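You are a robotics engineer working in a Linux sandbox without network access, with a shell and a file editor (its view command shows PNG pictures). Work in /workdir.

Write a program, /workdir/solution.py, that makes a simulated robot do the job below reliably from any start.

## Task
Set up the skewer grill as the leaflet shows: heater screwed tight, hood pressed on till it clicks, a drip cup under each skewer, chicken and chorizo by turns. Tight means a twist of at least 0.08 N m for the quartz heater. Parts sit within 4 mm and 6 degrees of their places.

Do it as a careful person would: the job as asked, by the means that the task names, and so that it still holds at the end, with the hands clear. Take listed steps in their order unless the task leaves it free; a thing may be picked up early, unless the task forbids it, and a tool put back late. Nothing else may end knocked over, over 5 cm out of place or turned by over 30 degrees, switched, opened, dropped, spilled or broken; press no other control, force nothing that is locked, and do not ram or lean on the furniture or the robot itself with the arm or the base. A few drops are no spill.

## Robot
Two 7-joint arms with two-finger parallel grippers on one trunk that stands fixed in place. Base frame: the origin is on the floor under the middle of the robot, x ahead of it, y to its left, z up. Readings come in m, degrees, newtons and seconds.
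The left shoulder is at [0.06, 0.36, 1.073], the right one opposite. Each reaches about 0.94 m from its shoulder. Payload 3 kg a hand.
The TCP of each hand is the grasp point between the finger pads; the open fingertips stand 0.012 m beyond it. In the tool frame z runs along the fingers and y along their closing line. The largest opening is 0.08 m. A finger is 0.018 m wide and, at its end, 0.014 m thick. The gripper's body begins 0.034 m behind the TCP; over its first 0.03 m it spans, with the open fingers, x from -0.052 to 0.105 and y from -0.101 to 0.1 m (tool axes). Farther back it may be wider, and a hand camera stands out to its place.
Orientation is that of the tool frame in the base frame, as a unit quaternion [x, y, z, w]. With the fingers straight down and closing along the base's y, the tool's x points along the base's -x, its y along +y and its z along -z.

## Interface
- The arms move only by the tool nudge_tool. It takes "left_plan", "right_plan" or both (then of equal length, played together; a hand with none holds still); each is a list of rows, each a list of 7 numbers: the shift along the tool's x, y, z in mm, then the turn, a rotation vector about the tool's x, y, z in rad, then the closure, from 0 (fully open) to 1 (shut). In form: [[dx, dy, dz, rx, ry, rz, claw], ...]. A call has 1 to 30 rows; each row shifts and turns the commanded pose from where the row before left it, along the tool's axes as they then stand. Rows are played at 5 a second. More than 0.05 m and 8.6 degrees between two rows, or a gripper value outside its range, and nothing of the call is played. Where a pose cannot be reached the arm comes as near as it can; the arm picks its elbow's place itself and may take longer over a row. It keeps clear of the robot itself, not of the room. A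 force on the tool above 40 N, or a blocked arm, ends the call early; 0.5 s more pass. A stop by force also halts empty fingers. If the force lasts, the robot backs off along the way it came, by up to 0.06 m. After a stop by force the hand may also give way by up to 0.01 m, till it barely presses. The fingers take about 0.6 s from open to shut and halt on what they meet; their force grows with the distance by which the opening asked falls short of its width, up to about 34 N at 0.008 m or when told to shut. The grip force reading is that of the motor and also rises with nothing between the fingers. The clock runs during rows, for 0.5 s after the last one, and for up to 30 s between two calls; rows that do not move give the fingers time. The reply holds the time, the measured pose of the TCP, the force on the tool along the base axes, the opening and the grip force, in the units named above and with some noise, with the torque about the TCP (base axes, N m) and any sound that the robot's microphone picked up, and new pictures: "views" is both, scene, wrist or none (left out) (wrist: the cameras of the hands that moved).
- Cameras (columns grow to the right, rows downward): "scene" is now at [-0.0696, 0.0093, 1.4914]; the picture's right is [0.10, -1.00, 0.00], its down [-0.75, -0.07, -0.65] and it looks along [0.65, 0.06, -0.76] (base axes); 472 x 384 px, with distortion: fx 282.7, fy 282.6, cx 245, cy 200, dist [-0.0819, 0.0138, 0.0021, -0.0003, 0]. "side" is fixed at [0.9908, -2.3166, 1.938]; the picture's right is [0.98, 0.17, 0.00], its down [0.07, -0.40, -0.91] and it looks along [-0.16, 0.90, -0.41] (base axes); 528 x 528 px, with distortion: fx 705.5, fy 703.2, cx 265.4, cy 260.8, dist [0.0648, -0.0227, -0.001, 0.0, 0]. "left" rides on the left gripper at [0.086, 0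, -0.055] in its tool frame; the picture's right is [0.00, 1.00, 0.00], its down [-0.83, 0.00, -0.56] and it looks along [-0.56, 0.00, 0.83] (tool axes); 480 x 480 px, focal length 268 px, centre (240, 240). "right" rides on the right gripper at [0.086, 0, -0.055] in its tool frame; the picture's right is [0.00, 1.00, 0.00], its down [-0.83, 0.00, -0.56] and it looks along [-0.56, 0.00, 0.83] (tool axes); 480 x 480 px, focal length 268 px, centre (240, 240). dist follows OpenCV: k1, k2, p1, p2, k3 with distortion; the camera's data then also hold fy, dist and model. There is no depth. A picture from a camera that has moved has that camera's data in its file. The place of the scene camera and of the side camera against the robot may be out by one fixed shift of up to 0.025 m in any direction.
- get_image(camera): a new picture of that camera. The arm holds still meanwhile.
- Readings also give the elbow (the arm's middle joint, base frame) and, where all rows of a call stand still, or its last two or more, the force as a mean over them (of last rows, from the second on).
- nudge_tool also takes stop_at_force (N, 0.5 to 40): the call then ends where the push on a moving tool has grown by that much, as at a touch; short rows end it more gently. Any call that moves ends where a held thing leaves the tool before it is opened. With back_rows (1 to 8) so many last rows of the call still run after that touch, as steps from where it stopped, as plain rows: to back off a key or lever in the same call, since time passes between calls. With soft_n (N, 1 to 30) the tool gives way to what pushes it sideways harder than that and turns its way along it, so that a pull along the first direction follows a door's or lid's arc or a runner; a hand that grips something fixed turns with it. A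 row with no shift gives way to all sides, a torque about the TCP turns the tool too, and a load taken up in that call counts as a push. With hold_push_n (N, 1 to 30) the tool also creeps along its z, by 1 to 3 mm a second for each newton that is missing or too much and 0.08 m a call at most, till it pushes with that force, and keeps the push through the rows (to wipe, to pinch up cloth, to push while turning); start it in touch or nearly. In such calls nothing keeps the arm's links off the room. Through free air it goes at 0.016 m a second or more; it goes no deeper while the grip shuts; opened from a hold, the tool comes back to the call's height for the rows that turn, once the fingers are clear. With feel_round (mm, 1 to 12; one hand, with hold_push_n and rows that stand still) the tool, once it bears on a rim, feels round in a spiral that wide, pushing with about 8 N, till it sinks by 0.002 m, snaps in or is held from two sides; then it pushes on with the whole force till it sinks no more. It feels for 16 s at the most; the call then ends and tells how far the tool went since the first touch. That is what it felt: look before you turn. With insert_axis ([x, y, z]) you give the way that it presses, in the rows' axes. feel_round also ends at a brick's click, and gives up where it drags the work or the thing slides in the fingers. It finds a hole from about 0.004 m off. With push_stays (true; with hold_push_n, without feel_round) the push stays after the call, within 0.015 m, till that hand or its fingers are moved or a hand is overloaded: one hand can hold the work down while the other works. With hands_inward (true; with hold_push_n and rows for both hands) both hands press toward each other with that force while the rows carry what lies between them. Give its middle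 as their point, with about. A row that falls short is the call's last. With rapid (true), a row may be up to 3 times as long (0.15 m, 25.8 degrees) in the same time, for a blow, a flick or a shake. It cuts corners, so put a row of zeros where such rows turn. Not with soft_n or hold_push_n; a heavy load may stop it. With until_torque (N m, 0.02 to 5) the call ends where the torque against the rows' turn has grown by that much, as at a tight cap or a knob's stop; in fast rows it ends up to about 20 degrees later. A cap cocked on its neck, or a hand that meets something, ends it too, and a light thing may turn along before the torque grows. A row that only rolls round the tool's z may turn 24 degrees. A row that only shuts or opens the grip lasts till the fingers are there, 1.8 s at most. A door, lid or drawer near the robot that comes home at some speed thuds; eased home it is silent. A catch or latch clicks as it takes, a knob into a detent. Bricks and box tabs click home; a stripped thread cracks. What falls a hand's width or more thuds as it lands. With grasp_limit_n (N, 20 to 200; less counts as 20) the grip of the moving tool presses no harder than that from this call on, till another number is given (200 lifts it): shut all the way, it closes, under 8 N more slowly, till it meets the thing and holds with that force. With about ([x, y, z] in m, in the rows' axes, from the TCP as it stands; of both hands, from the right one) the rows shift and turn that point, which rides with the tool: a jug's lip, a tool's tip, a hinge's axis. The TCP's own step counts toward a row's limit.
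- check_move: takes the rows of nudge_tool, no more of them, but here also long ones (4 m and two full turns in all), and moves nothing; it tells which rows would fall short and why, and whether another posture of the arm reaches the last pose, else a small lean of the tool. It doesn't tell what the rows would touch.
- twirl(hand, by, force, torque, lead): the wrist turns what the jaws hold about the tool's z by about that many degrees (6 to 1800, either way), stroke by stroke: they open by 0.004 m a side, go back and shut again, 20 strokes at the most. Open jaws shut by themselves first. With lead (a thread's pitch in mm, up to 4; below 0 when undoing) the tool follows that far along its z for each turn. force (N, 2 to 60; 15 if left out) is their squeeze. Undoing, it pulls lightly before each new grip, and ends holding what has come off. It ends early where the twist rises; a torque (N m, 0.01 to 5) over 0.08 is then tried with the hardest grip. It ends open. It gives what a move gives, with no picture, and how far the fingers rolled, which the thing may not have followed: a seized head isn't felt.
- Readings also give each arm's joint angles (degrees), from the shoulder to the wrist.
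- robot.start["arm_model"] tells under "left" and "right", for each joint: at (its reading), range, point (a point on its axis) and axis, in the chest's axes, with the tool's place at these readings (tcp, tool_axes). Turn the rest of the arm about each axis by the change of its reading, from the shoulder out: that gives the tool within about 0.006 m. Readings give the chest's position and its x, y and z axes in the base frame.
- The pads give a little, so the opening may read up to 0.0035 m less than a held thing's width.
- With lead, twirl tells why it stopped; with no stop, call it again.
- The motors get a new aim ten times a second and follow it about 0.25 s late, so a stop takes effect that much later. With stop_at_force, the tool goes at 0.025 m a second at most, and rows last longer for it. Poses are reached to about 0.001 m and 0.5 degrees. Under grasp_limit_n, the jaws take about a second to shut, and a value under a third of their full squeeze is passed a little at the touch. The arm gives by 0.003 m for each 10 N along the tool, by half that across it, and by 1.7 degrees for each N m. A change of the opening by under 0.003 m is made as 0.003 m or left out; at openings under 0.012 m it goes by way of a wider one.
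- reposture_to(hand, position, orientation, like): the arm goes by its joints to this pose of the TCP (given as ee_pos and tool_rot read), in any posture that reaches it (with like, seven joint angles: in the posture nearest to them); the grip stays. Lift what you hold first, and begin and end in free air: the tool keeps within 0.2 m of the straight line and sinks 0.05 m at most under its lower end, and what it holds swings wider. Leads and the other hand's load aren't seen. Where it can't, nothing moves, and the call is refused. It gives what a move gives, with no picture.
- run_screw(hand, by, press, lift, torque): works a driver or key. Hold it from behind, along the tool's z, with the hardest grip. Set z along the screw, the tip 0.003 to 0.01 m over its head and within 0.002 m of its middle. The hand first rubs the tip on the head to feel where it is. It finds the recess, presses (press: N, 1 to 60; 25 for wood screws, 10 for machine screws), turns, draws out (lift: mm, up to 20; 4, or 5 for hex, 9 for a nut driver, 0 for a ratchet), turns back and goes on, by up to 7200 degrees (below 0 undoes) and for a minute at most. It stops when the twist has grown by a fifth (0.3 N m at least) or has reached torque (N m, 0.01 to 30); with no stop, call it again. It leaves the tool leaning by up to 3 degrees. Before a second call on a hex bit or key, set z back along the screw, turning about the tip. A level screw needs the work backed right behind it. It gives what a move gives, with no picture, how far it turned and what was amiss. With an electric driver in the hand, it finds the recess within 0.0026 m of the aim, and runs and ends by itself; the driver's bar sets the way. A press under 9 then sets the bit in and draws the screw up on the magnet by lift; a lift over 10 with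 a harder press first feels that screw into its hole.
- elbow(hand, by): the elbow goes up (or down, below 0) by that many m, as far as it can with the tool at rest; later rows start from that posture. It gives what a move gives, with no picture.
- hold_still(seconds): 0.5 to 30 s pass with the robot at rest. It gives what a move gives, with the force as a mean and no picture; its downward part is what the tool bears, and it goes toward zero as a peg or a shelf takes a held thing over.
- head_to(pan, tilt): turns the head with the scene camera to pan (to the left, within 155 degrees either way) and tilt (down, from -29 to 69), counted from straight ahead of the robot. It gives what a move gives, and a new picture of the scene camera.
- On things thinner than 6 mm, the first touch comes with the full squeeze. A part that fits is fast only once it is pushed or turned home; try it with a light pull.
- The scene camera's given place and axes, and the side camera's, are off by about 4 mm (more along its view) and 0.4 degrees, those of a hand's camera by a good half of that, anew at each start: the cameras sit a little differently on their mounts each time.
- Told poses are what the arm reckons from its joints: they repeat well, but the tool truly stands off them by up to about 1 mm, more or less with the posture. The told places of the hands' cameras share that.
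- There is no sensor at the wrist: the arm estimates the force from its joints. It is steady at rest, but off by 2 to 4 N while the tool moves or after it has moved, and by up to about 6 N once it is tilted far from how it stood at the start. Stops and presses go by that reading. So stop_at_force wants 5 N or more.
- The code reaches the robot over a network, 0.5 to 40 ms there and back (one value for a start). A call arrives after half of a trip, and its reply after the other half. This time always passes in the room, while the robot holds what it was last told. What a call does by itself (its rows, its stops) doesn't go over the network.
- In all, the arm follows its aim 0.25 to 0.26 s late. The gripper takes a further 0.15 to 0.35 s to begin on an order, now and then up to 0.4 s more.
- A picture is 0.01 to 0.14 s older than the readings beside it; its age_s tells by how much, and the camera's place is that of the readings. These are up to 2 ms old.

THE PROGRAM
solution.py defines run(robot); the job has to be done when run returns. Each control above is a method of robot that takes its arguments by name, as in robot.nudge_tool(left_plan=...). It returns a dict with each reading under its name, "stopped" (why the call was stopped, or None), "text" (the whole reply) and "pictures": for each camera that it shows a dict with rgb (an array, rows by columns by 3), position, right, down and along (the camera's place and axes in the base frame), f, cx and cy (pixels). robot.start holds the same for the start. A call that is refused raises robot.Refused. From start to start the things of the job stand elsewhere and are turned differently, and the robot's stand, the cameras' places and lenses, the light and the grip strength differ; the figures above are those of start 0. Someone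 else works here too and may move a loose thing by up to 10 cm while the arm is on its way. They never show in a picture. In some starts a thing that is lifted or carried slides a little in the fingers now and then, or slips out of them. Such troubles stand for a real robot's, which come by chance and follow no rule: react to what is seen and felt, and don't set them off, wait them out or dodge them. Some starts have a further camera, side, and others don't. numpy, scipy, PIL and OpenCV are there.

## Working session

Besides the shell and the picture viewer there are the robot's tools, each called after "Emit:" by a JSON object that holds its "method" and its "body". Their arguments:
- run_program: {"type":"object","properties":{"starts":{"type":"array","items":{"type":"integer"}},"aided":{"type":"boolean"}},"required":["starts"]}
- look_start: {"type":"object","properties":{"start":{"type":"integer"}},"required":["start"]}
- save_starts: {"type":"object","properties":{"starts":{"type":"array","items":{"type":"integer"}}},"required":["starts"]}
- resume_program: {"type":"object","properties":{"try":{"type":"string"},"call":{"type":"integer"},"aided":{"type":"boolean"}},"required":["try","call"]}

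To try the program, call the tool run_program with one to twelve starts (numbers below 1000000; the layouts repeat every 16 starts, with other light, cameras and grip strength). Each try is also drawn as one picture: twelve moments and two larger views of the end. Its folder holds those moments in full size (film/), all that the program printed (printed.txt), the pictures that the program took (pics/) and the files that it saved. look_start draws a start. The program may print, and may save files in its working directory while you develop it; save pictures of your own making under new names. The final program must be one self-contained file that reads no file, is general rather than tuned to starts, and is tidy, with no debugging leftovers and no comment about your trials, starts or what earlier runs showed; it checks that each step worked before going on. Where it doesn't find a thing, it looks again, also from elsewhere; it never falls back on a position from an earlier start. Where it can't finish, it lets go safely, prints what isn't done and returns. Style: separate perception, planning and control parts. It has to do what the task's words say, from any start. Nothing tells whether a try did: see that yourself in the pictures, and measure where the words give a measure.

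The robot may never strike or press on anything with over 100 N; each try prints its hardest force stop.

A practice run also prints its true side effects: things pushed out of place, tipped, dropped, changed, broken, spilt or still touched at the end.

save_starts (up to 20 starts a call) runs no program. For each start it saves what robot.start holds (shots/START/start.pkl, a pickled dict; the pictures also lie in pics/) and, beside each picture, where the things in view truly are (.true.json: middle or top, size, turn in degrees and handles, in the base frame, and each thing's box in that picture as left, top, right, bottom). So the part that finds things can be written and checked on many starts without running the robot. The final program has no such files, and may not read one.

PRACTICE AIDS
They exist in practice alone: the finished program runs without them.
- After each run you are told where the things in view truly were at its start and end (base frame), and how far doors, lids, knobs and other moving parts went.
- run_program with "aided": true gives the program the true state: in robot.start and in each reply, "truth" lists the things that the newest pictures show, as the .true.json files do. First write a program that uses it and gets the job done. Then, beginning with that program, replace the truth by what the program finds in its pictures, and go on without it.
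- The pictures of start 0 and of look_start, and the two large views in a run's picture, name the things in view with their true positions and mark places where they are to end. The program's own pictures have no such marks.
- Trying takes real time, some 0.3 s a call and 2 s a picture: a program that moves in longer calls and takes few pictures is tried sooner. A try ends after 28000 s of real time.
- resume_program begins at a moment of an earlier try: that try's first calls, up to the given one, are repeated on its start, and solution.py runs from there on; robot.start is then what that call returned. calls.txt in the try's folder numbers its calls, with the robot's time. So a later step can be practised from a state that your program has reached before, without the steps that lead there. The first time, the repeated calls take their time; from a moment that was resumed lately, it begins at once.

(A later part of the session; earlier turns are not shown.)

```bash
cd /workdir && cat src/a_model.py
```

```text
"""Sets up the skewer grill: heater, guard, hood, six drip cups, chicken, chorizo.

Parts of this file: geometry and part models, perception, planning, control, and the job.
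Lengths are in metres and angles in degrees unless a name or a comment says otherwise.
"""
from collections import namedtuple
from contextlib import suppress
from dataclasses import dataclass, field, replace
from functools import cached_property, lru_cache, partial
from itertools import product
from operator import attrgetter, itemgetter

import cv2
import numpy as np
from scipy import ndimage
from scipy.spatial import ConvexHull
from scipy.spatial.transform import Rotation

# ======================================================================================
# Geometry and part models
# ======================================================================================

MM = 0.001
UP = np.array([0.0, 0.0, 1.0])
FINGERS_DOWN = np.diag([-1.0, 1.0, -1.0])
SIDES = {"left": 1.0, "right": -1.0}
OTHER = {"left": "right", "right": "left"}
SHOULDER = {side: np.array([0.06, 0.36 * sign, 1.073]) for side, sign in SIDES.items()}
CAMERA_PLACE = np.array([0.086, 0.0, -0.055])
CAMERA_ALONG = np.array([-0.5625, 0.0, 0.8268])


def norm(v):
    return np.linalg.norm(v, axis=-1)


def unit(v):
    return v / np.maximum(norm(v), 1e-12)[..., None]


def heading(azimuth):
    return np.array([np.cos(np.radians(azimuth)), np.sin(np.radians(azimuth)), 0.0])


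def azimuth_of(v):
    return np.degrees(np.arctan2(v[1], v[0]))


def wrap(angle, middle=0.0, period=360.0):
    return (angle - middle + period / 2) % period - period / 2 + middle


def angle_between(a, b):
    return np.degrees(np.arctan2(norm(np.cross(a, b)), a @ b))


def turn(axis, angle):
    return Rotation.from_rotvec(np.radians(angle) * np.asarray(axis, float)).as_matrix()


def align(a, b):
    """The shortest rotation that takes the direction a to b."""
    axis = np.cross(a, b)
    return turn(unit(axis) if norm(axis) > 1e-9 else [1, 0, 0], angle_between(a, b))


@lru_cache(maxsize=None)
def tool_axes(azimuth, tilt):
    """Fingers down, camera looking toward the azimuth, fingertips swung that way by the tilt."""
    return turn(UP, azimuth) @ turn([0, 1, 0], -tilt) @ FINGERS_DOWN


@dataclass(frozen=True, eq=False)
class Pose:
    """A place p and the axes R (columns) of a frame."""
    p: np.ndarray
    R: np.ndarray = field(default_factory=lambda: np.eye(3))

    @property
    def z(self):
        return self.R[:, 2]

    def __matmul__(self, other):
        return Pose(self.p + self.R @ other.p, self.R @ other.R)

    def inverse(self):
        return Pose(-self.p @ self.R, self.R.T)

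    def outward(self, points):
        return points @ self.R.T + self.p

    def inward(self, points):
        return (points - self.p) @ self.R

    def shifted(self, shift):
        return Pose(self.p + shift, self.R)

    def raised(self, height):
        return self.shifted(height * UP)

    def backed(self, distance):
        return self.shifted(-distance * self.z)


@dataclass(frozen=True, eq=False)
class Lathe:
    """A solid of revolution of one colour. Its section has corners (radius, height), anticlockwise, in mm."""
    paint: str              # none for a piece of no fixed form, which only hides what lies behind it
    corners: tuple
    at: tuple = (0, 0)
    rounded: bool = False   # its corners stand for a smooth curve and show no rims
    slack: float = 0.0      # by how much a real piece may differ from it


def ring(paint, *corners, at=(0, 0)):
    return Lathe(paint, corners, at)


def solid(paint, *corners):
    return Lathe(paint, ((0, corners[0][1]), *corners, (0, corners[-1][1])))


def lump(paint, *corners, slack=0.0):
    return replace(solid(paint, *corners), rounded=True, slack=slack)


@dataclass(frozen=True, eq=False)
class Kind:
    """A kind of part, round about its z axis, with its origin at its foot. Sizes in mm."""
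    name: str
    hull: tuple              # cylinders (x, y, radius, bottom, top) that enclose it
    shape: tuple = ()        # the lathes that it is seen to be made of
    marks: tuple = ()        # points (paint, x, y, z) that show this paint from all sides
    clarity: float = 0.65    # the share of its edges that a picture usually shows
    count: int = 1           # how many of them the grill has
    rests: tuple = ()        # leans at which it comes to rest when it has fallen over
    rights: tuple = ()       # leans from which it falls upright by itself
    holds: tuple = ()        # heights and widths at which it can be taken; it is put on by the first
    tilts: tuple = ()        # tilts of the tool against its axis, the favourite first
    seat: float = 0          # height of its foot over the foot of the base when it is put on
    entry: float = 0         # length of the straight way down to that seat
    sink: float = 0          # how much deeper it goes when it is fastened

    @property
    def length(self):
        return max(top for *_, top in self.hull)


def skewer(name, paint, slack, clarity, piece):
    food = [lump(paint, *((radius, middle + height) for radius, height in piece), slack=slack)
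            for middle in (50.8, 73.6, 96.4, 119.2)]
    slices = [solid("", (15, middle - 2), (15, middle + 2)) for middle in (61.8, 84.6, 107.4)]
    return Kind(name, hull=((0, 0, 2, 0, 38), (0, 0, 17, 38, 130), (0, 0, 7, 130, 172)),
                shape=(solid("steel", (0.4, 0), (1.7, 8), (2, 138.4)), *food, *slices,
                       lump("black", (3.6, 138.4), (6.5, 142.4), (6.7, 170.1), (5.5, 171.5))),
                marks=((paint, 0, 0, 119), ("black", 0, 0, 156), (paint, 0, 0, 96)), clarity=clarity,
                count=3, rests=(90, 86, 94), holds=((157, 14),),
                tilts=(15, 20, 10, 25, 5, 30, 35, 40, 45, 50, 55), seat=48, entry=38)


PLATE_TOP, SPINDLE_TOP, SPINDLE_RING = 44.0, 78.0, 76.0
SPINDLES = [SPINDLE_RING * heading(60 * i) for i in range(6)]

BASE = Kind("base",
            hull=((0, 0, 114, 0, PLATE_TOP), (0, 0, 20, PLATE_TOP, 57),
                  *((x, y, 7, PLATE_TOP, SPINDLE_TOP) for x, y, _ in SPINDLES)),
            shape=(lump("red", (109.3, 4), (113.8, 11), (112.5, 34), (111.7, 38), (108, 39.2)),
                   solid("plain", (106.8, 39.3), (107.2, 44)),
                   ring("white", (14.5, 44), (19.8, 44), (20.2, 56), (15.7, 56)),
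                   *(ring("steel", (2.5, 44), (7.3, 44), (7.4, 76), (4.8, 78), (2.5, 72), at=(x, y))
                     for x, y, _ in SPINDLES)),
            marks=tuple(("plain", 1.2 * x, 1.2 * y, PLATE_TOP) for x, y, _ in SPINDLES), clarity=0.57)
HEATER = Kind("heater", hull=((0, 0, 14, 0, 128),),
              shape=(solid("yellow", (13.1, 0.9), (13.6, 11.8)), solid("white", (14, 11.8), (14.1, 29.4), (10.4, 33)),
                     solid("steel", (10.5, 33), (10.5, 103.8)), solid("white", (10.5, 103.8), (14, 106.8), (14, 126), (12.2, 128))),
              marks=(("white", 0, 0, 20), ("white", 0, 0, 117), ("plain", 0, 0, 68)), clarity=0.53, rests=(90,),
              holds=((117, 28), (21, 28)), tilts=(30, 35, 40, 45, 20, 50, 55, 10), seat=54, entry=10, sink=10)
GUARD = Kind("guard", hull=((0, 0, 23.5, 0, 140), (0, 0, 28, 0, 3)),
             shape=(ring("dusky", (21.8, 0), (28, 0), (28, 1), (23.1, 1.5), (23.1, 140), (21.8, 140)),),
             marks=(("dusky", 0, 0, 70), ("dusky", 0, 0, 10), ("dusky", 0, 0, 130)), rests=(92,),
             holds=((128, 46.5), (70, 46.5), (20, 46.5)), tilts=(35, 40, 45, 50, 55, 25, 15), seat=44, entry=140)
HOOD = Kind("hood", hull=((0, 0, 27, 0, 14), (0, 0, 11, 14, 40)),
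            shape=(solid("steel", (27, 0), (27.1, 11), (7.4, 19.8)),
                   lump("black", (7, 19.8), (10.6, 25.2), (10.6, 37.9), (9, 39.8))),
            marks=(("black", 0, 0, 31), ("plain", 0, 0, 14)), rests=(121, 180), rights=(20, 35, 50),
            holds=((35, 21), (6, 54)), tilts=(20, 15, 25, 10, 30, 35, 0), seat=178, entry=16, sink=2)
CUP = Kind("cup", hull=((0, 0, 26.5, 0, 16),),
           shape=(ring("steel", (9, 0), (25.2, 0), (26.5, 16), (24, 16), (23, 2.8), (12.4, 2.6), (12.6, 11), (8, 11)),),
           marks=tuple(("plain", *17 * heading(angle)[:2], 13) for angle in (0, 90, 180, 270)),
           count=6, rests=(180, 86), rights=(20, 40, 92, 98, 104), holds=((17.5, 52), (8, 52)),
           tilts=(15, 20, 10, 25, 30, 5, 0, -10, -20, -30), seat=44, entry=41)
CHICKEN = skewer("chicken", "yellow", 1.2, 0.45,
                 ((5, -8), (10.3, -5.5), (12.7, -1.8), (12.7, 1.8), (10.3, 5.5), (5, 8)))
CHORIZO = skewer("chorizo", "red", 0.5, 0.55, ((12, -8.6), (13.1, -4), (13.1, 5), (12.2, 8.6)))
SKEWERS = (CHICKEN, CHORIZO)
PARTS = (*SKEWERS, GUARD, HEATER, CUP, HOOD)
SPINDLE = Kind("spindle", ((0, 0, 7, 0, SPINDLE_TOP - PLATE_TOP),), holds=((24, 14.5),), tilts=(15, 25, 35))
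RACK_SOCKET = Kind("rack socket", ((0, 0, 8, 0, 45), (0, 0, 45, 0, 12)))
RACK_FLOOR = 14.0   # height of the tip of a skewer that stands in the rack
POST = Kind("edge of something that is no part of the grill", ((0, 0, 12, 0, 280),))


@lru_cache(maxsize=None)
def hand_kind(opening):
    """A gripper in its tool frame, for an opening in mm."""
    return Kind("hand", ((0, 0, 60, -260, -110), (94, 0, 20, -82, -48), (-40, 0, 20, -80, -44),
                         *((0, y, 24, -125, -34) for y in (-80, -40, 0, 40, 80)),
                         *((0, side * (opening / 2 + 9), 13, -34, 12) for side in (-1, 1))))


@dataclass(eq=False)
class Thing:
    kind: Kind
    pose: Pose

    def point(self, height):
        """The point of its axis at this height (mm) over its foot."""
        return self.pose.p + height * MM * self.pose.z

    def shifted(self, shift):
        return Thing(self.kind, self.pose.shifted(shift))

    @property
    def middle(self):
        return self.point(self.kind.length / 2)

    @property
    def lean(self):
        return angle_between(self.pose.z, UP)

    @property
    def bottom(self):
        return self.pose.p[2] - foot_height(self.kind, self.lean)

    def sits_at(self, seat):
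        offset = (self.middle - seat.middle) / MM
        return (norm(offset[:2]) < 4 and -self.kind.sink - 3 < offset[2] < 3
                and angle_between(self.pose.z, seat.pose.z) < 6)


def foot_height(kind, lean):
    """How high the foot of a part is over a floor on which it rests with this lean."""
    sine, cosine = np.sin(np.radians(lean)), np.cos(np.radians(lean))
    return MM * max(radius * sine - height * cosine for lathe in kind.shape for radius, height in lathe.corners)


def resting(kind, spot, lean, azimuth):
    """A part that rests with its middle over a spot, and leans toward the azimuth."""
    axes = turn(UP, azimuth) @ turn([0, 1, 0], lean)
    foot = spot - kind.length / 2 * MM * axes[:, 2] * [1, 1, 0] + foot_height(kind, lean) * UP
    return Thing(kind, Pose(foot, axes))


@dataclass(frozen=True)
class Slot:
    """A place on the grill: in its middle, or on one of the six spindles."""
    kind: Kind
    spindle: int = -1

    def __str__(self):
        return self.kind.name + (f" on spindle {self.spindle + 1}" if self.spindle >= 0 else "")


# The order of the leaflet. The spindles that lie away from the label are served first.
SLOTS = (Slot(HEATER), Slot(GUARD), Slot(HOOD), *(Slot(CUP, i) for i in (1, 2, 0, 3, 5, 4)),
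         *(Slot(CHICKEN, i) for i in (2, 4, 0)), *(Slot(CHORIZO, i) for i in (3, 1, 5)))


class World:
    """What is believed about the table."""

    def __init__(self):
        self.base = None
        self.table = 0.0     # height of its top
        self.filled = []     # slots that hold their parts
        self.loose = []      # parts that are not on the grill yet
        self.sockets = []    # those of the skewer rack
        self.posts = []      # these stand for the leaflet, the walls and whatever else bounds the table
        self.bare = []       # spots where the bare table top was seen
        self.edges = None    # of the table top: rows (a, b, c) with a x + b y + c < 0 on it
        self.lost_at = None  # where a part was last lost
        self.shunned = []    # tool poses at which taking or putting has failed

    def inland(self, points):
        """How far places lie from the nearest edge of the table."""
        return -np.max(points[..., :2] @ self.edges[:, :2].T + self.edges[:, 2], axis=-1)

    def seat(self, slot):
        """The part of a slot as it stands once it is put on."""
        place = SPINDLES[slot.spindle] if slot.spindle >= 0 else np.zeros(3)
        return Thing(slot.kind, Pose(self.base.pose.outward((place + slot.kind.seat * UP) * MM)))

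    def open_slots(self, kind):
        return [slot for slot in SLOTS if slot.kind is kind and slot not in self.filled]

    def spare(self, kind):
        return [thing for thing in self.loose if thing.kind is kind]

    def missing(self, kind):
        return len(self.open_slots(kind)) - len(self.spare(kind))

    def add(self, thing):
        """Notes a part that was seen: in its slot if it sits in one, else as loose."""
        slots = [slot for slot in self.open_slots(thing.kind) if thing.sits_at(self.seat(slot))]
        if slots:
            self.filled += slots
        else:
            self.loose.append(thing)

    def parts(self, without=None):
        everything = [self.base, *self.loose, *map(self.seat, self.filled)]
        return [thing for thing in everything if thing and thing is not without]
```

```bash
cd /workdir && cat src/b_see.py
```

```text
# ======================================================================================
# Perception: the edges that a shape must show are matched with the edges in the pictures
# ======================================================================================

FAINT_EDGE = 0.035   # change of log colour per pixel at which an edge counts half
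EDGE_VARIANCE = 2.5  # of one edge point in square pixels, allowing for errors that neighbours share


def ramp(values, zero, one):
    return np.clip((values - zero) / (one - zero), 0, 1).astype(np.float32)


def spread_out(counts):
    """For groups of these sizes: the group of each member, and its place in it from 0 to 1."""
    group = np.repeat(np.arange(len(counts)), counts)
    return group, (np.arange(len(group)) - (np.cumsum(counts) - counts)[group] + 0.5) / counts[group]


class Surface:
    """The conical bands that some lathes consist of. Points and eyes are in the frame of the part."""

    def __init__(self, lathes):
        corners = [np.array(lathe.corners, float) * MM for lathe in lathes]
        self.start = np.vstack(corners)
        self.run = np.vstack([np.roll(c, -1, axis=0) - c for c in corners])
        self.normal = unit(self.run)[:, ::-1] * [1, -1]
        self.normal_before = unit(np.vstack([c - np.roll(c, 1, axis=0) for c in corners]))[:, ::-1] * [1, -1]
        owners = [lathe for lathe in lathes for _ in lathe.corners]
        self.at = np.array([lathe.at for lathe in owners]) * MM
        self.slack = np.array([lathe.slack for lathe in owners]) * MM
        self.paint = np.array([lathe.paint for lathe in owners])
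        self.sharp = np.array([not lathe.rounded for lathe in owners])

    def points(self, band, share, angle):
        radius, height = (self.start[band] + share[:, None] * self.run[band]).T
        return np.c_[self.at[band] + radius[:, None] * np.c_[np.cos(angle), np.sin(angle)], height]

    def hides(self, points, eye):
        """Which of the points have this surface between them and the eye."""
        rays = eye - points
        rise = np.where(np.abs(rays[:, 2:]) < 1e-5, 1e-5, rays[:, 2:])
        first, more = (self.start[:, 1] - points[:, 2:]) / rise, self.run[:, 1] / rise
        x, y = (points[:, [i]] - self.at[:, i] + first * rays[:, [i]] for i in (0, 1))
        dx, dy = more * rays[:, [0]], more * rays[:, [1]]
        a = dx ** 2 + dy ** 2 - self.run[:, 0] ** 2 + 1e-18
        b = x * dx + y * dy - self.start[:, 0] * self.run[:, 0]
        square = b ** 2 - a * (x ** 2 + y ** 2 - self.start[:, 0] ** 2)
        hidden = np.zeros(square.shape, bool)
        for sign in (-1, 1):
            share = (sign * np.sqrt(np.abs(square)) - b) / a
            way = first + share * more
            hidden |= (square > 0) & (np.abs(share - 0.5) <= 0.5) & (way < 1) & (way > 0.7 * MM / norm(rays)[:, None])
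        return hidden.any(axis=1)

    def edges(self, eye, spacing):
        """Points, tangents and slack along the rims and outlines that are seen from the eye."""
        aside = eye[:2] - self.at
        reach, bearing = np.maximum(norm(aside), 1e-6), np.arctan2(aside[:, 1], aside[:, 0])

        radius = self.start[:, 0]
        band, share = spread_out(np.minimum(2 * np.pi * radius / spacing, 150).astype(int) * (self.paint != ""))
        to_eye = np.c_[reach[band] * np.cos(2 * np.pi * share), np.full(len(band), eye[2])] - self.start[band]
        faces = [np.sum(normal[band] * to_eye, axis=1) > 0 for normal in (self.normal, self.normal_before)]
        seen = np.where(self.sharp[band], faces[0] | faces[1], faces[0] ^ faces[1])
        angle = (bearing[band] + 2 * np.pi * share)[seen]
        bands = [band[seen]]
        points = [self.points(band[seen], 0 * angle, angle)]
        tangents = [np.c_[-np.sin(angle), np.cos(angle), 0 * angle]]

        outward = np.maximum(self.normal[:, 0], 1e-9)
        cosine = (radius - self.normal[:, 1] * (eye[2] - self.start[:, 1]) / outward) / reach
        length = norm(self.run) * reach / np.hypot(reach, eye[2] - self.start[:, 1])
        grazed = (np.abs(cosine) < 1) & (outward > 0.01) & (self.paint != "")
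        band, share = spread_out(np.round(length / spacing).astype(int) * grazed)
        for sign in (-1, 1):
            angle = bearing[band] + sign * np.arccos(cosine[band])
            bands.append(band)
            points.append(self.points(band, share, angle))
            tangents.append(unit(self.points(band, share + 0.01, angle) - points[-1]))

        points, tangents = np.vstack(points), np.vstack(tangents)
        seen = ~self.hides(points, eye)
        return points[seen], tangents[seen], self.slack[np.concatenate(bands)][seen]

    def patches(self, eye, spacing):
        """Points on the faces that look toward the eye, with their paints."""
        area = 2 * np.pi * (self.start[:, 0] + self.run[:, 0] / 2) * norm(self.run)
        band, share = spread_out(np.minimum(area / spacing ** 2, 80).round().astype(int) * (self.paint != ""))
        angle = 2.39996 * np.arange(len(band))
        points = self.points(band, share, angle)
        normals = self.normal[band][:, [0, 0, 1]] * np.c_[np.cos(angle), np.sin(angle), np.ones(len(band))]
        seen = np.flatnonzero(np.sum(normals * unit(eye - points), axis=1) > 0.25)
        seen = seen[~self.hides(points[seen], eye)]
        return points[seen], self.paint[band[seen]]


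@lru_cache(maxsize=None)
def surface_of(kind):
    return Surface(kind.shape)


@lru_cache(maxsize=None)
def hull_of(kind):
    return Surface([ring("", (0, bottom), (radius, bottom), (radius, top), (0, top), at=(x, y))
                    for x, y, radius, bottom, top in kind.hull])


class View:
    """A picture of a hand camera, with maps of its edges and colours."""

    def __init__(self, picture, tool, opening, mount, blockers=()):
        axes = np.array([picture["right"], picture["down"], picture["along"]], float).T
        self.pose = Pose(np.array(picture["position"], float), Rotation.from_matrix(axes).as_matrix()) @ mount
        self.focal, self.centre = picture["f"], np.array([picture["cx"], picture["cy"]]) - 0.5
        self.tool, self.blockers = tool, blockers
        self.rgb = np.asarray(picture["rgb"])
        self.open = self.beside_hand(opening)
        shade = self.log_colours(15)
        self.slopes = [cv2.Scharr(shade, -1, *order, scale=1 / 32) for order in ((1, 0), (0, 1))]

    def log_colours(self, floor):
        return np.log(cv2.GaussianBlur(self.rgb.astype(np.float32), (0, 0), 0.7) + floor)

    def beside_hand(self, opening):
        """1 where the picture shows the room, 0 where it shows the gripper."""
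        half = opening / 2 / MM
        finger = (((0, 10), (14, 10), (0, -5), (15, -5)), ((10, -6), (15, -3), (19, -34), (38, -26), (40, -36)))
        blocks = [[(x, side * (half + y), z) for x in (-9, 9) for y, z in block] for block in finger for side in (-1, 1)]
        blocks.append(list(product((-16, 16), (-102, 102), (-37, -50))))
        mask = np.ones(self.rgb.shape[:2], np.uint8)
        for block in blocks:
            corners = self.project(self.tool.outward(np.array(block) * MM))
            cv2.fillConvexPoly(mask, cv2.convexHull(corners.round().astype(np.int32)), 0)
        return cv2.erode(mask, np.ones((7, 7)), borderValue=0)

    @cached_property
    def paints(self):
        """For each paint, how well each pixel fits it. The green table top sets the standard."""
        red, green, blue = self.log_colours(3).transpose(2, 0, 1)
        greenish = (green - red > 0.1) & (green - blue > 0.05)
        tint, light = (np.median(m[greenish]) if greenish.any() else usual
                       for m, usual in ((green - red, 0.22), (green, 4.8)))
        plain = ramp(green - red, 0.7 * tint, 0.45 * tint)
        grey = ramp(red - blue, 0.6, 0.4)
        fits = {"plain": plain, "steel": np.maximum(plain * grey, 0.3),
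                "white": plain * grey * ramp(red - light, -0.1, 0.15),
                "dusky": ramp(green - light - 0.5 * plain, -0.1, -0.35) * ramp(red - green, 0.55, 0.35),
                "black": ramp(np.maximum(red, green) - light, -0.4, -0.7) * grey,
                "yellow": ramp(green - blue, 0.36, 0.48) * ramp(red - green, 0.0, 0.1) * ramp(red - green, 0.8, 0.65),
                "red": ramp(red - green, 0.55, 0.7)}
        return {paint: fit.astype(np.float16) for paint, fit in fits.items()}

    @cached_property
    def paints_near(self):
        return {paint: cv2.dilate(cv2.blur(fit.astype(np.float32), (3, 3)), np.ones((7, 7))).astype(np.float16)
                for paint, fit in self.paints.items()}

    @cached_property
    def grain(self):
        """The direction of the edges near each pixel, as a complex number of the doubled angle."""
        slope = self.slopes[0] + 1j * self.slopes[1]
        grain = np.sum(slope ** 2, axis=2) / (np.sum(np.abs(slope) ** 2, axis=2) + (1.5 * FAINT_EDGE) ** 2)
        return cv2.GaussianBlur(grain.real, (0, 0), 1.0) + 1j * cv2.GaussianBlur(grain.imag, (0, 0), 1.0)

    def pixels(self, points):
        """Where points of the camera frame lie in the picture."""
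        return points[..., :2] / np.maximum(points[..., 2:], 1e-4) * self.focal + self.centre

    def project(self, points):
        return self.pixels(self.pose.inward(points))

    @staticmethod
    def read(image, pixels):
        return image[np.clip(pixels[..., 1] + 0.5, 0, image.shape[0] - 1).astype(np.intp),
                     np.clip(pixels[..., 0] + 0.5, 0, image.shape[1] - 1).astype(np.intp)]

    def shows(self, points, others):
        """Which points are in the picture and not behind a gripper or one of the other things."""
        seen = self.read(self.open, self.project(points)) > 0
        for thing in (*self.blockers, *others):
            local, eye = thing.pose.inward(points[seen]), thing.pose.inward(self.pose.p)
            seen[seen] = ~hull_of(thing.kind).hides(local + 3 * MM * unit(eye - local), eye)
        return seen

    def edges_along(self, pixels, normals, reach):
        """For each whole step along each normal: where the nearest edge is, and how clear it is."""
        steps = np.arange(-reach, reach + 1)
        places = (pixels[:, None] + steps[:, None] * normals[:, None]).astype(np.float32)
        dx, dy = (cv2.remap(slope, places, None, cv2.INTER_LINEAR) for slope in self.slopes)
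        nx, ny = normals.T.astype(np.float32)[:, :, None, None]
        across, along = norm(dx * nx + dy * ny), norm(dy * nx - dx * ny)
        clarity = (across ** 2 - 4 * along ** 2) / (across ** 2 + FAINT_EDGE ** 2) * self.read(self.open, places)
        before, after = np.roll(across, 1, axis=1), np.roll(across, -1, axis=1)
        peaks = (across > before) & (across >= after) & (clarity > 0.15)
        peaks[:, [0, -1]], clarity[:, [0, -1]] = True, 0
        exact = steps + np.clip((after - before) / np.maximum(4 * across - 2 * (before + after), 1e-6), -0.5, 0.5)
        nearest = tuple(ndimage.distance_transform_edt(~peaks, (1000, 1), return_distances=False, return_indices=True))
        return exact[nearest], clarity[nearest]


class EdgeProblem:
    """The edges near the outline of a part, and how that outline shifts with some parameters."""

    def __init__(self, views, kind, poses_for, at, spread, others):
        nudged = [poses_for(at + 0.01 * step) for step in np.eye(len(at))]
        outlines, shifts, leeway = [], [], []
        for i, (view, pose) in enumerate(zip(views, poses_for(at))):
            eye = pose.inverse().p
            pixel_size = norm(eye - kind.length / 2 * MM * UP) / view.focal
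            edges = surface_of(kind).edges(eye, 2.5 * pixel_size)
            seen = np.flatnonzero(view.shows(view.pose.outward(pose.outward(edges[0])), others))
            stride = 1 + int(spread * len(seen) * len(views) / 400)
            points, tangents, slack = (values[seen[::stride]] for values in edges)
            pixels = view.pixels(pose.outward(points))
            normals = unit(view.pixels(pose.outward(points + 1e-4 * tangents)) - pixels)[:, ::-1] * [1, -1]
            shifts.append([np.sum((view.pixels(poses[i].outward(points)) - pixels) * normals, axis=1) / 0.01
                           for poses in nudged])
            leeway.append(np.hypot(1, 1.5 * slack / pixel_size))
            outlines.append((view, pixels, normals))
        self.at, self.shifts, self.leeway = at, np.hstack(shifts), np.concatenate(leeway)
        self.count = len(self.leeway)
        if self.count:
            self.reach = int(min(5 + 3 * spread * norm(self.shifts.T).max(), 90))
            found = [view.edges_along(pixels, normals, self.reach) for view, pixels, normals in outlines if len(pixels)]
            self.places, self.clarity = (np.vstack(tables) for tables in zip(*found))

    def agreement(self, guesses, blur):
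        """For each guess and outline point: the gap to the nearest edge, and the weight of that edge."""
        shifts = (guesses - self.at) @ self.shifts
        cells = np.arange(self.count), np.clip(shifts + self.reach + 0.5, 0, 2 * self.reach).astype(np.intp)
        gaps = self.places[cells] - shifts
        return gaps, self.clarity[cells] * np.exp(-0.5 * (gaps / (blur * self.leeway)) ** 2) / self.leeway

    def best(self, guesses, blur, count):
        merit = self.agreement(guesses, blur)[1].sum(axis=1) - np.sum(guesses ** 2, axis=1)
        return guesses[np.argsort(-merit)[:count]]

    def improved(self, guesses, blur):
        gaps, weights = self.agreement(guesses, blur)
        pulls = weights[:, None, :] * self.shifts / (EDGE_VARIANCE * self.leeway ** 2)
        stiffness = pulls @ self.shifts.T + np.eye(len(self.at))
        return guesses + np.linalg.solve(stiffness, pulls @ gaps[:, :, None] - guesses[:, :, None])[:, :, 0]


def match(views, kind, poses_for, size, others=()):
    """The parameters at which a shape fits the views best, and the share of its edges that are then found.

    poses_for gives the pose of the part in each camera's frame for parameters of about -2 to 2.
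    """
    random = np.random.default_rng(0)
    best = np.zeros(size)
    for spread, tries in ((1.0, min(8 ** size, 2400)), (0.2, 100), (0.0, 0)):
        problem = EdgeProblem(views, kind, poses_for, best, spread, others)
        if problem.count < 25:
            return np.zeros(size), 0.0
        scatter = random.normal(size=(tries, size)) * random.uniform(0.3, 1.5, (tries, 1))
        guesses = np.vstack([best, best + spread * scatter])
        for blur, count in ((4, 120), (3, 120), (2, 60), (1.5, 30), (1, 15)) if tries else ():
            guesses = np.vstack([best, problem.improved(problem.best(guesses, blur, count), blur)])
        for count in (8, 8, 1, 1):
            guesses = problem.improved(problem.best(guesses, 0.8, count), 0.8)
        best = guesses[0]
    return best, problem.agreement(guesses, 1.0)[1].sum() / np.sum(1 / problem.leeway)


def slides(distance, *directions):
    return [np.r_[distance * np.asarray(direction, float), 0, 0, 0] for direction in directions]


def swings(angle, *axes):
    return [np.r_[0, 0, 0, np.radians(angle) * np.asarray(axis, float)] for axis in axes]


def twisted(pose, twist, pivot):
    rotation = Rotation.from_rotvec(twist[3:]).as_matrix()
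    return Pose(pivot + rotation @ (pose.p - pivot) + twist[:3], rotation @ pose.R)


def refine(views, thing, freedom, others=(), pivot=None):
    """A thing moved within its freedom to where the views show it, and the share of its edges found."""
    pivot = thing.pose.p if pivot is None else pivot
    cameras = [view.pose.inverse() for view in views]

    def poses_for(amounts):
        pose = twisted(thing.pose, amounts @ freedom, pivot)
        return [camera @ pose for camera in cameras]

    best, support = match(views, thing.kind, poses_for, len(freedom), others)
    return Thing(thing.kind, twisted(thing.pose, best @ freedom, pivot)), support


def mount_error(views, base, others=()):
    """How a hand camera sits off its told place, from views of the base from several sides."""
    axes = np.eye(3)
    base_freedom = slides(2 * MM, *axes) + swings(1, UP)
    mount_freedom = slides(2 * MM, *axes[:2]) + slides(4 * MM, axes[2]) + swings(0.25, *axes)

    def unpack(amounts):
        return (twisted(base.pose, amounts[:4] @ base_freedom, base.pose.p),
                twisted(Pose(np.zeros(3)), amounts[4:] @ mount_freedom, np.zeros(3)))

    def poses_for(amounts):
        pose, mount = unpack(amounts)
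        return [(view.pose @ mount).inverse() @ pose for view in views]

    best, support = match(views, BASE, poses_for, 10, others)
    pose, mount = unpack(best)
    return mount, Thing(BASE, pose), support
```

```bash
cd /workdir && cat src/b_find.py
```

```text
SURE = 0.62   # the certainty from which a thing counts as seen
Search = namedtuple("Search", "places floors leans")


def paint_fit(views, thing, others):
    """How well the views show the chief paint of a thing, from 0 to 1, and the share of it that is in sight."""
    chief = thing.kind.marks[0][0]
    in_any_light = "plain" if chief == "white" else chief
    fits, in_sight = [], 0.0
    for view in views:
        points, paints = surface_of(thing.kind).patches(thing.pose.inward(view.pose.p), 4 * MM)
        points = thing.pose.outward(points[paints == chief] if chief in paints else points)
        seen = view.shows(points, others)
        in_sight = max(in_sight, seen.sum() / max(len(seen), 1))
        fits += list(view.read(view.paints[in_any_light], view.project(points[seen])))
    return (np.mean(fits) if fits else 1.0), in_sight


def locate(views, thing, freedom, others, pivot=None):
    """A thing moved to where the views show it, and how certain it is that it is there."""
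    found, support = refine(views, thing, freedom, others, thing.middle if pivot is None else pivot)
    if thing.kind in (CUP, GUARD) and thing.lean > 135:
        support *= 0.85   # upside down, these show hardly an edge that they do not show upright too
    return found, support / thing.kind.clarity


def identify(views, thing, freedom, others):
    """The same, but it also minds the colours, and whether the base is turned round or a part turned over."""
    kind = thing.kind
    starts = [thing.pose @ Pose(np.zeros(3), turn(UP, yaw)) for yaw in range(0, 60 if kind is BASE else 1, 10)]
    results = [locate(views, Thing(kind, start), freedom, others) for start in starts]
    if kind in (CUP, GUARD):
        over = results[0][0].pose @ Pose(kind.length * MM * UP, turn([1, 0, 0], 180))
        results.append(locate(views, Thing(kind, over), freedom, others))
    found, certainty = max(results, key=itemgetter(1))
    return found, certainty * ramp(paint_fit(views, found, others)[0], 0.1, 0.4)


def freedom_at_rest(thing):
    """The ways in which a thing that stands or lies somewhere may differ from the belief."""
    x, y = np.eye(3)[:2]
    if thing.kind is BASE:
        return slides(3 * MM, x, y) + slides(MM, UP) + swings(2, UP)
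    if thing.lean < 8:
        return slides(3 * MM, x, y) + slides(MM, UP) + swings(2 if thing.kind in SKEWERS else 0.5, x, y)
    return slides(3 * MM, x, y) + slides(2 * MM, UP) + swings(300 / max(thing.kind.length, 50), *thing.pose.R.T[:2])


def track(views, thing, others):
    """The thing where the views show it near its believed place, or None."""
    found, certainty = locate(views, thing, freedom_at_rest(thing), others)
    return found if certainty >= SURE else None


def track_held(views, thing, tool, others):
    """The same for a part in the fingers, which may have slid or swung between the pads."""
    x, y, z = tool.R.T
    freedom = (slides(4 * MM, np.cross(y, thing.pose.z)) + slides(5 * MM, thing.pose.z) + slides(MM, y)
               + swings(4, y) + swings(1, x, z))
    found, certainty = None, SURE
    for slide in (0, -10, -20):
        other, other_certainty = locate(views, thing.shifted(slide * MM * UP), freedom, others, tool.p)
        if other_certainty >= certainty:
            found, certainty = other, 1.04 * other_certainty
    return found


def depth_sunk(views, seat, others):
    """How far a part has gone down from its seat, or None if it is not seen."""
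    x, y = np.eye(3)[:2]
    freedom = slides(MM, x, y) + slides(3 * MM, UP) + swings(1, x, y)
    starts = [seat.shifted(-share * seat.kind.sink * MM * UP) for share in (1, 0.5, 0)]
    found, certainty = max((locate(views, start, freedom, others) for start in starts), key=itemgetter(1))
    return seat.middle[2] - found.middle[2] if certainty >= SURE else None


def vanished(view, thing, others):
    """Whether the place of a thing is in plain sight and shows nothing of its paint."""
    fit, in_sight = paint_fit([view], thing, others)
    return in_sight > 0.8 and fit < 0.05


def workspace_grid(step):
    """Places (x, y) ahead of the robot, a little farther than it can reach."""
    return np.stack(np.meshgrid(np.arange(0.4, 1.12, step), np.arange(-0.7, 0.7, step), indexing="ij"), axis=-1)


def shows_paint(views, paint, points, least):
    """Which points are seen at least so often, and mostly in this paint."""
    count, fit = 0, 0.0
    for view in views:
        pixels = view.project(points)
        seen = view.read(view.open, pixels)
        count, fit = count + seen, fit + seen * view.read(view.paints_near[paint], pixels)
    return (count >= min(least, len(views))) & (fit >= 0.6 * count)


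def candidates(views, kind, places, floors, leans):
    """Feet and axes of the poses, resting on one of these heights, in which a kind shows its marks."""
    (first_paint, *first), *rest = kind.marks
    anchors_at = {}
    feet, axes = [np.zeros((0, 3))], [np.zeros((0, 3))]
    for floor, lean in product(floors, leans):
        count = 1 + int(np.sin(np.radians(lean)) * max(kind.length, 40) / 2)
        turns = np.array([turn(UP, 360 * i / count) @ turn([0, 1, 0], lean) for i in range(count)])
        height = round(floor + foot_height(kind, lean) + (turns[0] @ first)[2] * MM, 3)
        if height not in anchors_at:
            anchors = np.c_[places, np.full(len(places), height)]
            anchors_at[height] = anchors[shows_paint(views, first_paint, anchors, 2)]
        foot = (anchors_at[height][:, None] - turns @ first * MM).reshape(-1, 3)
        which = np.arange(len(foot)) % count
        for paint, *point in rest:
            keep = shows_paint(views, paint, foot + (turns @ point)[which] * MM, 1)
            foot, which = foot[keep], which[keep]
        feet.append(foot)
        axes.append(turns[which, :, 2])
    return np.vstack(feet), np.vstack(axes)


@lru_cache(maxsize=None)
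def sketch(kind, slope, distance, detail):
    """Edges and patches of the round part of a kind, for an eye in its x-z plane."""
    surface = Surface([lathe for lathe in kind.shape if not any(lathe.at)])
    eye = kind.length / 2 * MM * UP + distance * np.array([np.cos(slope), 0, np.sin(slope)])
    spacing = (kind.length + 4 * max(radius for _, _, radius, *_ in kind.hull)) * MM / detail
    return (*surface.edges(eye, spacing)[:2], *surface.patches(eye, 1.5 * spacing))


def likeness(views, kind, feet, axes, detail):
    """A quick measure of how much the views look like a kind in each of many poses."""
    sums, counts = np.zeros((2, len(feet))), np.zeros((2, len(feet)))
    for view in views:
        to_eye = view.pose.p - feet - kind.length / 2 * MM * axes
        slope = np.arcsin(np.clip(np.sum(unit(to_eye) * axes, axis=1), -1, 1))
        aside = unit(np.cross(axes, to_eye))
        frames = (np.stack([np.cross(aside, axes), aside, axes], axis=1) @ view.pose.R).astype(np.float32)
        origins = view.pose.inward(feet)[:, None].astype(np.float32)
        inside = view.read(view.open, view.project(view.pose.p - to_eye)) > 0
        aspects = np.round(slope / 0.15) + 1j * np.round(np.log(norm(to_eye)) / 0.3)
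        for aspect in np.unique(aspects[inside]):
            edges, tangents, patches, paints = sketch(kind, 0.15 * aspect.real, np.exp(0.3 * aspect.imag), detail)
            members = np.flatnonzero(inside & (aspects == aspect))
            for group in np.array_split(members, 1 + len(members) // 1000):
                on_edges, ahead, on_patches = (view.pixels(points @ frames[group] + origins[group])
                                               for points in (edges, edges + MM * tangents, patches))
                along = (unit(ahead - on_edges) @ [1, -1j]) ** 2
                fits = np.zeros(on_patches.shape[:2])
                for paint in set(paints):
                    fits[:, paints == paint] = view.read(view.paints[paint], on_patches[:, paints == paint])
                for row, pixels, values in ((0, on_edges, -(view.read(view.grain, on_edges) * along).real),
                                            (1, on_patches, fits)):
                    seen = view.read(view.open, pixels)
                    sums[row, group] += (seen * values).sum(axis=1) / max(seen.shape[1], 1)
                    counts[row, group] += seen.sum(axis=1) / max(seen.shape[1], 1)
    return [1.0, 0.3] @ (sums / (counts + 0.5))


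def overlap(a, b):
    """Whether two things would stand in each other."""
    samples = np.array([a.point(a.kind.length * share) for share in (0.2, 0.35, 0.5, 0.65, 0.8)])
    x, y, z = b.pose.inward(samples).T / MM
    return any(np.any((np.hypot(x - cx, y - cy) < radius + 2) & (z > bottom) & (z < top))
               for cx, cy, radius, bottom, top in b.kind.hull)


def sightings(views, kind, count, search, known):
    """So many likely poses of a kind that a search gives, clear of the known things, with their certainties."""
    feet, axes = candidates(views, kind, *search)
    for detail, keep in ((14, 6000), (40, 1500)):
        batches = np.array_split(np.arange(len(feet)), 1 + len(feet) // 50000)
        order = np.argsort(-np.concatenate([likeness(views, kind, feet[b], axes[b], detail) for b in batches]))[:keep]
        feet, axes = feet[order], axes[order]
    tried, lever = [], max(kind.length, 60)
    while len(feet) and len(tried) < count:
        guess = Thing(kind, Pose(feet[0], align(UP, axes[0])))
        apart = norm(feet - guess.pose.p) + norm(feet + lever * MM * axes - guess.point(lever)) > 0.035
        feet, axes = feet[apart], axes[apart]
        if not any(overlap(guess, other) for other in known):
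            freedom = freedom_at_rest(guess) + (slides(4 * MM, *np.eye(3)) if len(search.floors) > 1 else [])
            tried.append(identify(views, guess, freedom, known))
    return tried


def find(views, kind, count, searches, known):
    """Up to so many things of a kind, other than the known things, the most certain first."""
    tried = [seen for search in searches for seen in sightings(views, kind, count + 4, search, known)]
    lowest = min(min(search.floors) for search in searches) - 8 * MM
    found = []
    for thing, certainty in sorted(tried, key=itemgetter(1), reverse=True):
        if certainty >= SURE and thing.bottom > lowest and not any(overlap(thing, t) for t in (*known, *found)):
            found.append(thing)
    return found[:count]


def turned_base(base, yaw):
    """The base with its spindles counted from the one that lies nearest to this direction."""
    return Thing(BASE, Pose(base.pose.p, turn(UP, wrap(azimuth_of(base.pose.R[:, 0]), yaw, 60))))


def find_base(views, world):
    """The base at its believed place or wherever else the views show it, or None."""
    places = workspace_grid(0.008).reshape(-1, 2)
    if world.base is None:
        return next(iter(find(views, BASE, 1, [Search(places, np.arange(0.6, 0.9, 0.008), [0])], [])), None)
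    base = track(views, world.base, world.parts(world.base))
    for moved in [] if base else find(views, BASE, 1, [Search(places, [world.table], [0])], []):
        base = turned_base(moved, azimuth_of(world.base.pose.R[:, 0]))
    return base


def with_label_in_front(views, base, others):
    """The base turned so that the dark label on its red wall looks along its -y, as in the leaflet."""
    def darkness(turned):
        normals = np.array([heading(angle) for angle in range(-105, -74, 3)] * 3)
        points = turned.pose.outward((114 * normals + np.repeat([17, 22, 27], 11)[:, None] * UP) * MM)
        dark = []
        for view in views:
            facing = np.sum(normals @ turned.pose.R.T * unit(view.pose.p - points), axis=1) > 0.25
            dark += list(1 - view.read(view.paints["red"], view.project(points[facing & view.shows(points, others)])))
        return np.sum(dark) / (len(dark) + 10)

    return max((turned_base(base, yaw) for yaw in range(-90, 270, 60)), key=darkness)


def chart_table(views, world):
    """Notes the bare spots and the edges of the table top, and sets posts where it ends at something unknown."""
    places = workspace_grid(0.01)
    shape = places.shape[:2]
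    points = np.c_[places.reshape(-1, 2), np.full(places[..., 0].size, world.table)]
    seen, bare = np.zeros((2, len(points)), bool)
    for view in views:
        shown = view.shows(points, world.parts())
        seen |= shown
        bare |= shown & (view.read(view.paints_near["plain"], view.project(points)) < 0.5)
    for socket in world.sockets:
        seen &= norm(points - socket.pose.p) > 0.07
    unknown = ndimage.binary_opening((seen & ~bare).reshape(shape), np.ones((5, 5)))
    away = unit(points * [1, 1, 0])
    before = np.indices(shape).reshape(2, -1) - 2 * away[:, :2].T
    border = unknown.ravel() & ndimage.map_coordinates(bare.reshape(shape), before, order=0)
    world.posts = []
    for point, direction in zip((points + 0.012 * away)[border], away[border]):
        if all(norm(post.pose.p - point) > 0.02 for post in world.posts):
            world.posts.append(Thing(POST, Pose(point, align(UP, unit(UP + 0.35 * direction)))))
    roomy = ndimage.binary_erosion(bare.reshape(shape), np.ones((9, 9)))
    world.bare = list(points.reshape(*shape, 3)[::3, ::3][roomy[::3, ::3]])
    top = points[ndimage.binary_dilation(roomy, np.ones((9, 9))).ravel() | (norm(points - world.base.pose.p) < 0.12)]
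    world.edges = ConvexHull(top[:, :2]).equations


def searches_for(world, kind, fallen):
    """Where and how to look for a part: standing, or fallen on the table or, near where it was lost, on something."""
    places, coarse = (workspace_grid(step).reshape(-1, 2) for step in (0.004, 0.006))
    if world.edges is not None:
        places, coarse = (grid[world.inland(grid) > -0.01] for grid in (places, coarse))
    if not fallen:
        return [Search(places, [world.table + (RACK_FLOOR * MM if kind in SKEWERS else 0)], [0])]
    searches = [Search(places, [world.table], kind.rests)]
    if world.lost_at is not None:
        near = coarse[norm(coarse - world.lost_at[:2]) < 0.15 + kind.length * MM]
        floors = world.table + np.array([0, 12, PLATE_TOP, PLATE_TOP + 14]) * MM
        searches.append(Search(near, floors, range(0, 181, 12)))
    return searches


def take_stock(views, world, fallen_too):
    """Brings the world up to date. True if every part is accounted for."""
    believed, world.loose = world.loose, []
    while believed:
        thing = believed.pop()
        seen, certainty = identify(views, thing, freedom_at_rest(thing), world.parts() + believed)
        if certainty >= SURE and not any(overlap(seen, other) for other in world.loose):
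            world.add(seen)
    for slot in SLOTS if world.lost_at is not None else ():
        if slot not in world.filled and world.missing(slot.kind) > 0:
            seen = track(views, world.seat(slot), world.parts())
            if seen:
                world.add(seen)
    for fallen, kind in product((False, True)[:1 + fallen_too], PARTS):
        if world.missing(kind) > 0:
            for seen in find(views, kind, world.missing(kind), searches_for(world, kind, fallen), world.parts()):
                world.add(seen)
    for thing in world.loose:
        foot = np.r_[thing.point(15)[:2], world.table]
        in_rack = thing.kind in SKEWERS and thing.lean < 8 and thing.pose.p[2] < world.table + 2 * RACK_FLOOR * MM
        if in_rack:
            world.sockets = [socket for socket in world.sockets if norm(socket.pose.p - foot) > 0.02]
            world.sockets.append(Thing(RACK_SOCKET, Pose(foot)))
    chart_table(views, world)
    return all(world.missing(kind) <= 0 for kind in PARTS)
```

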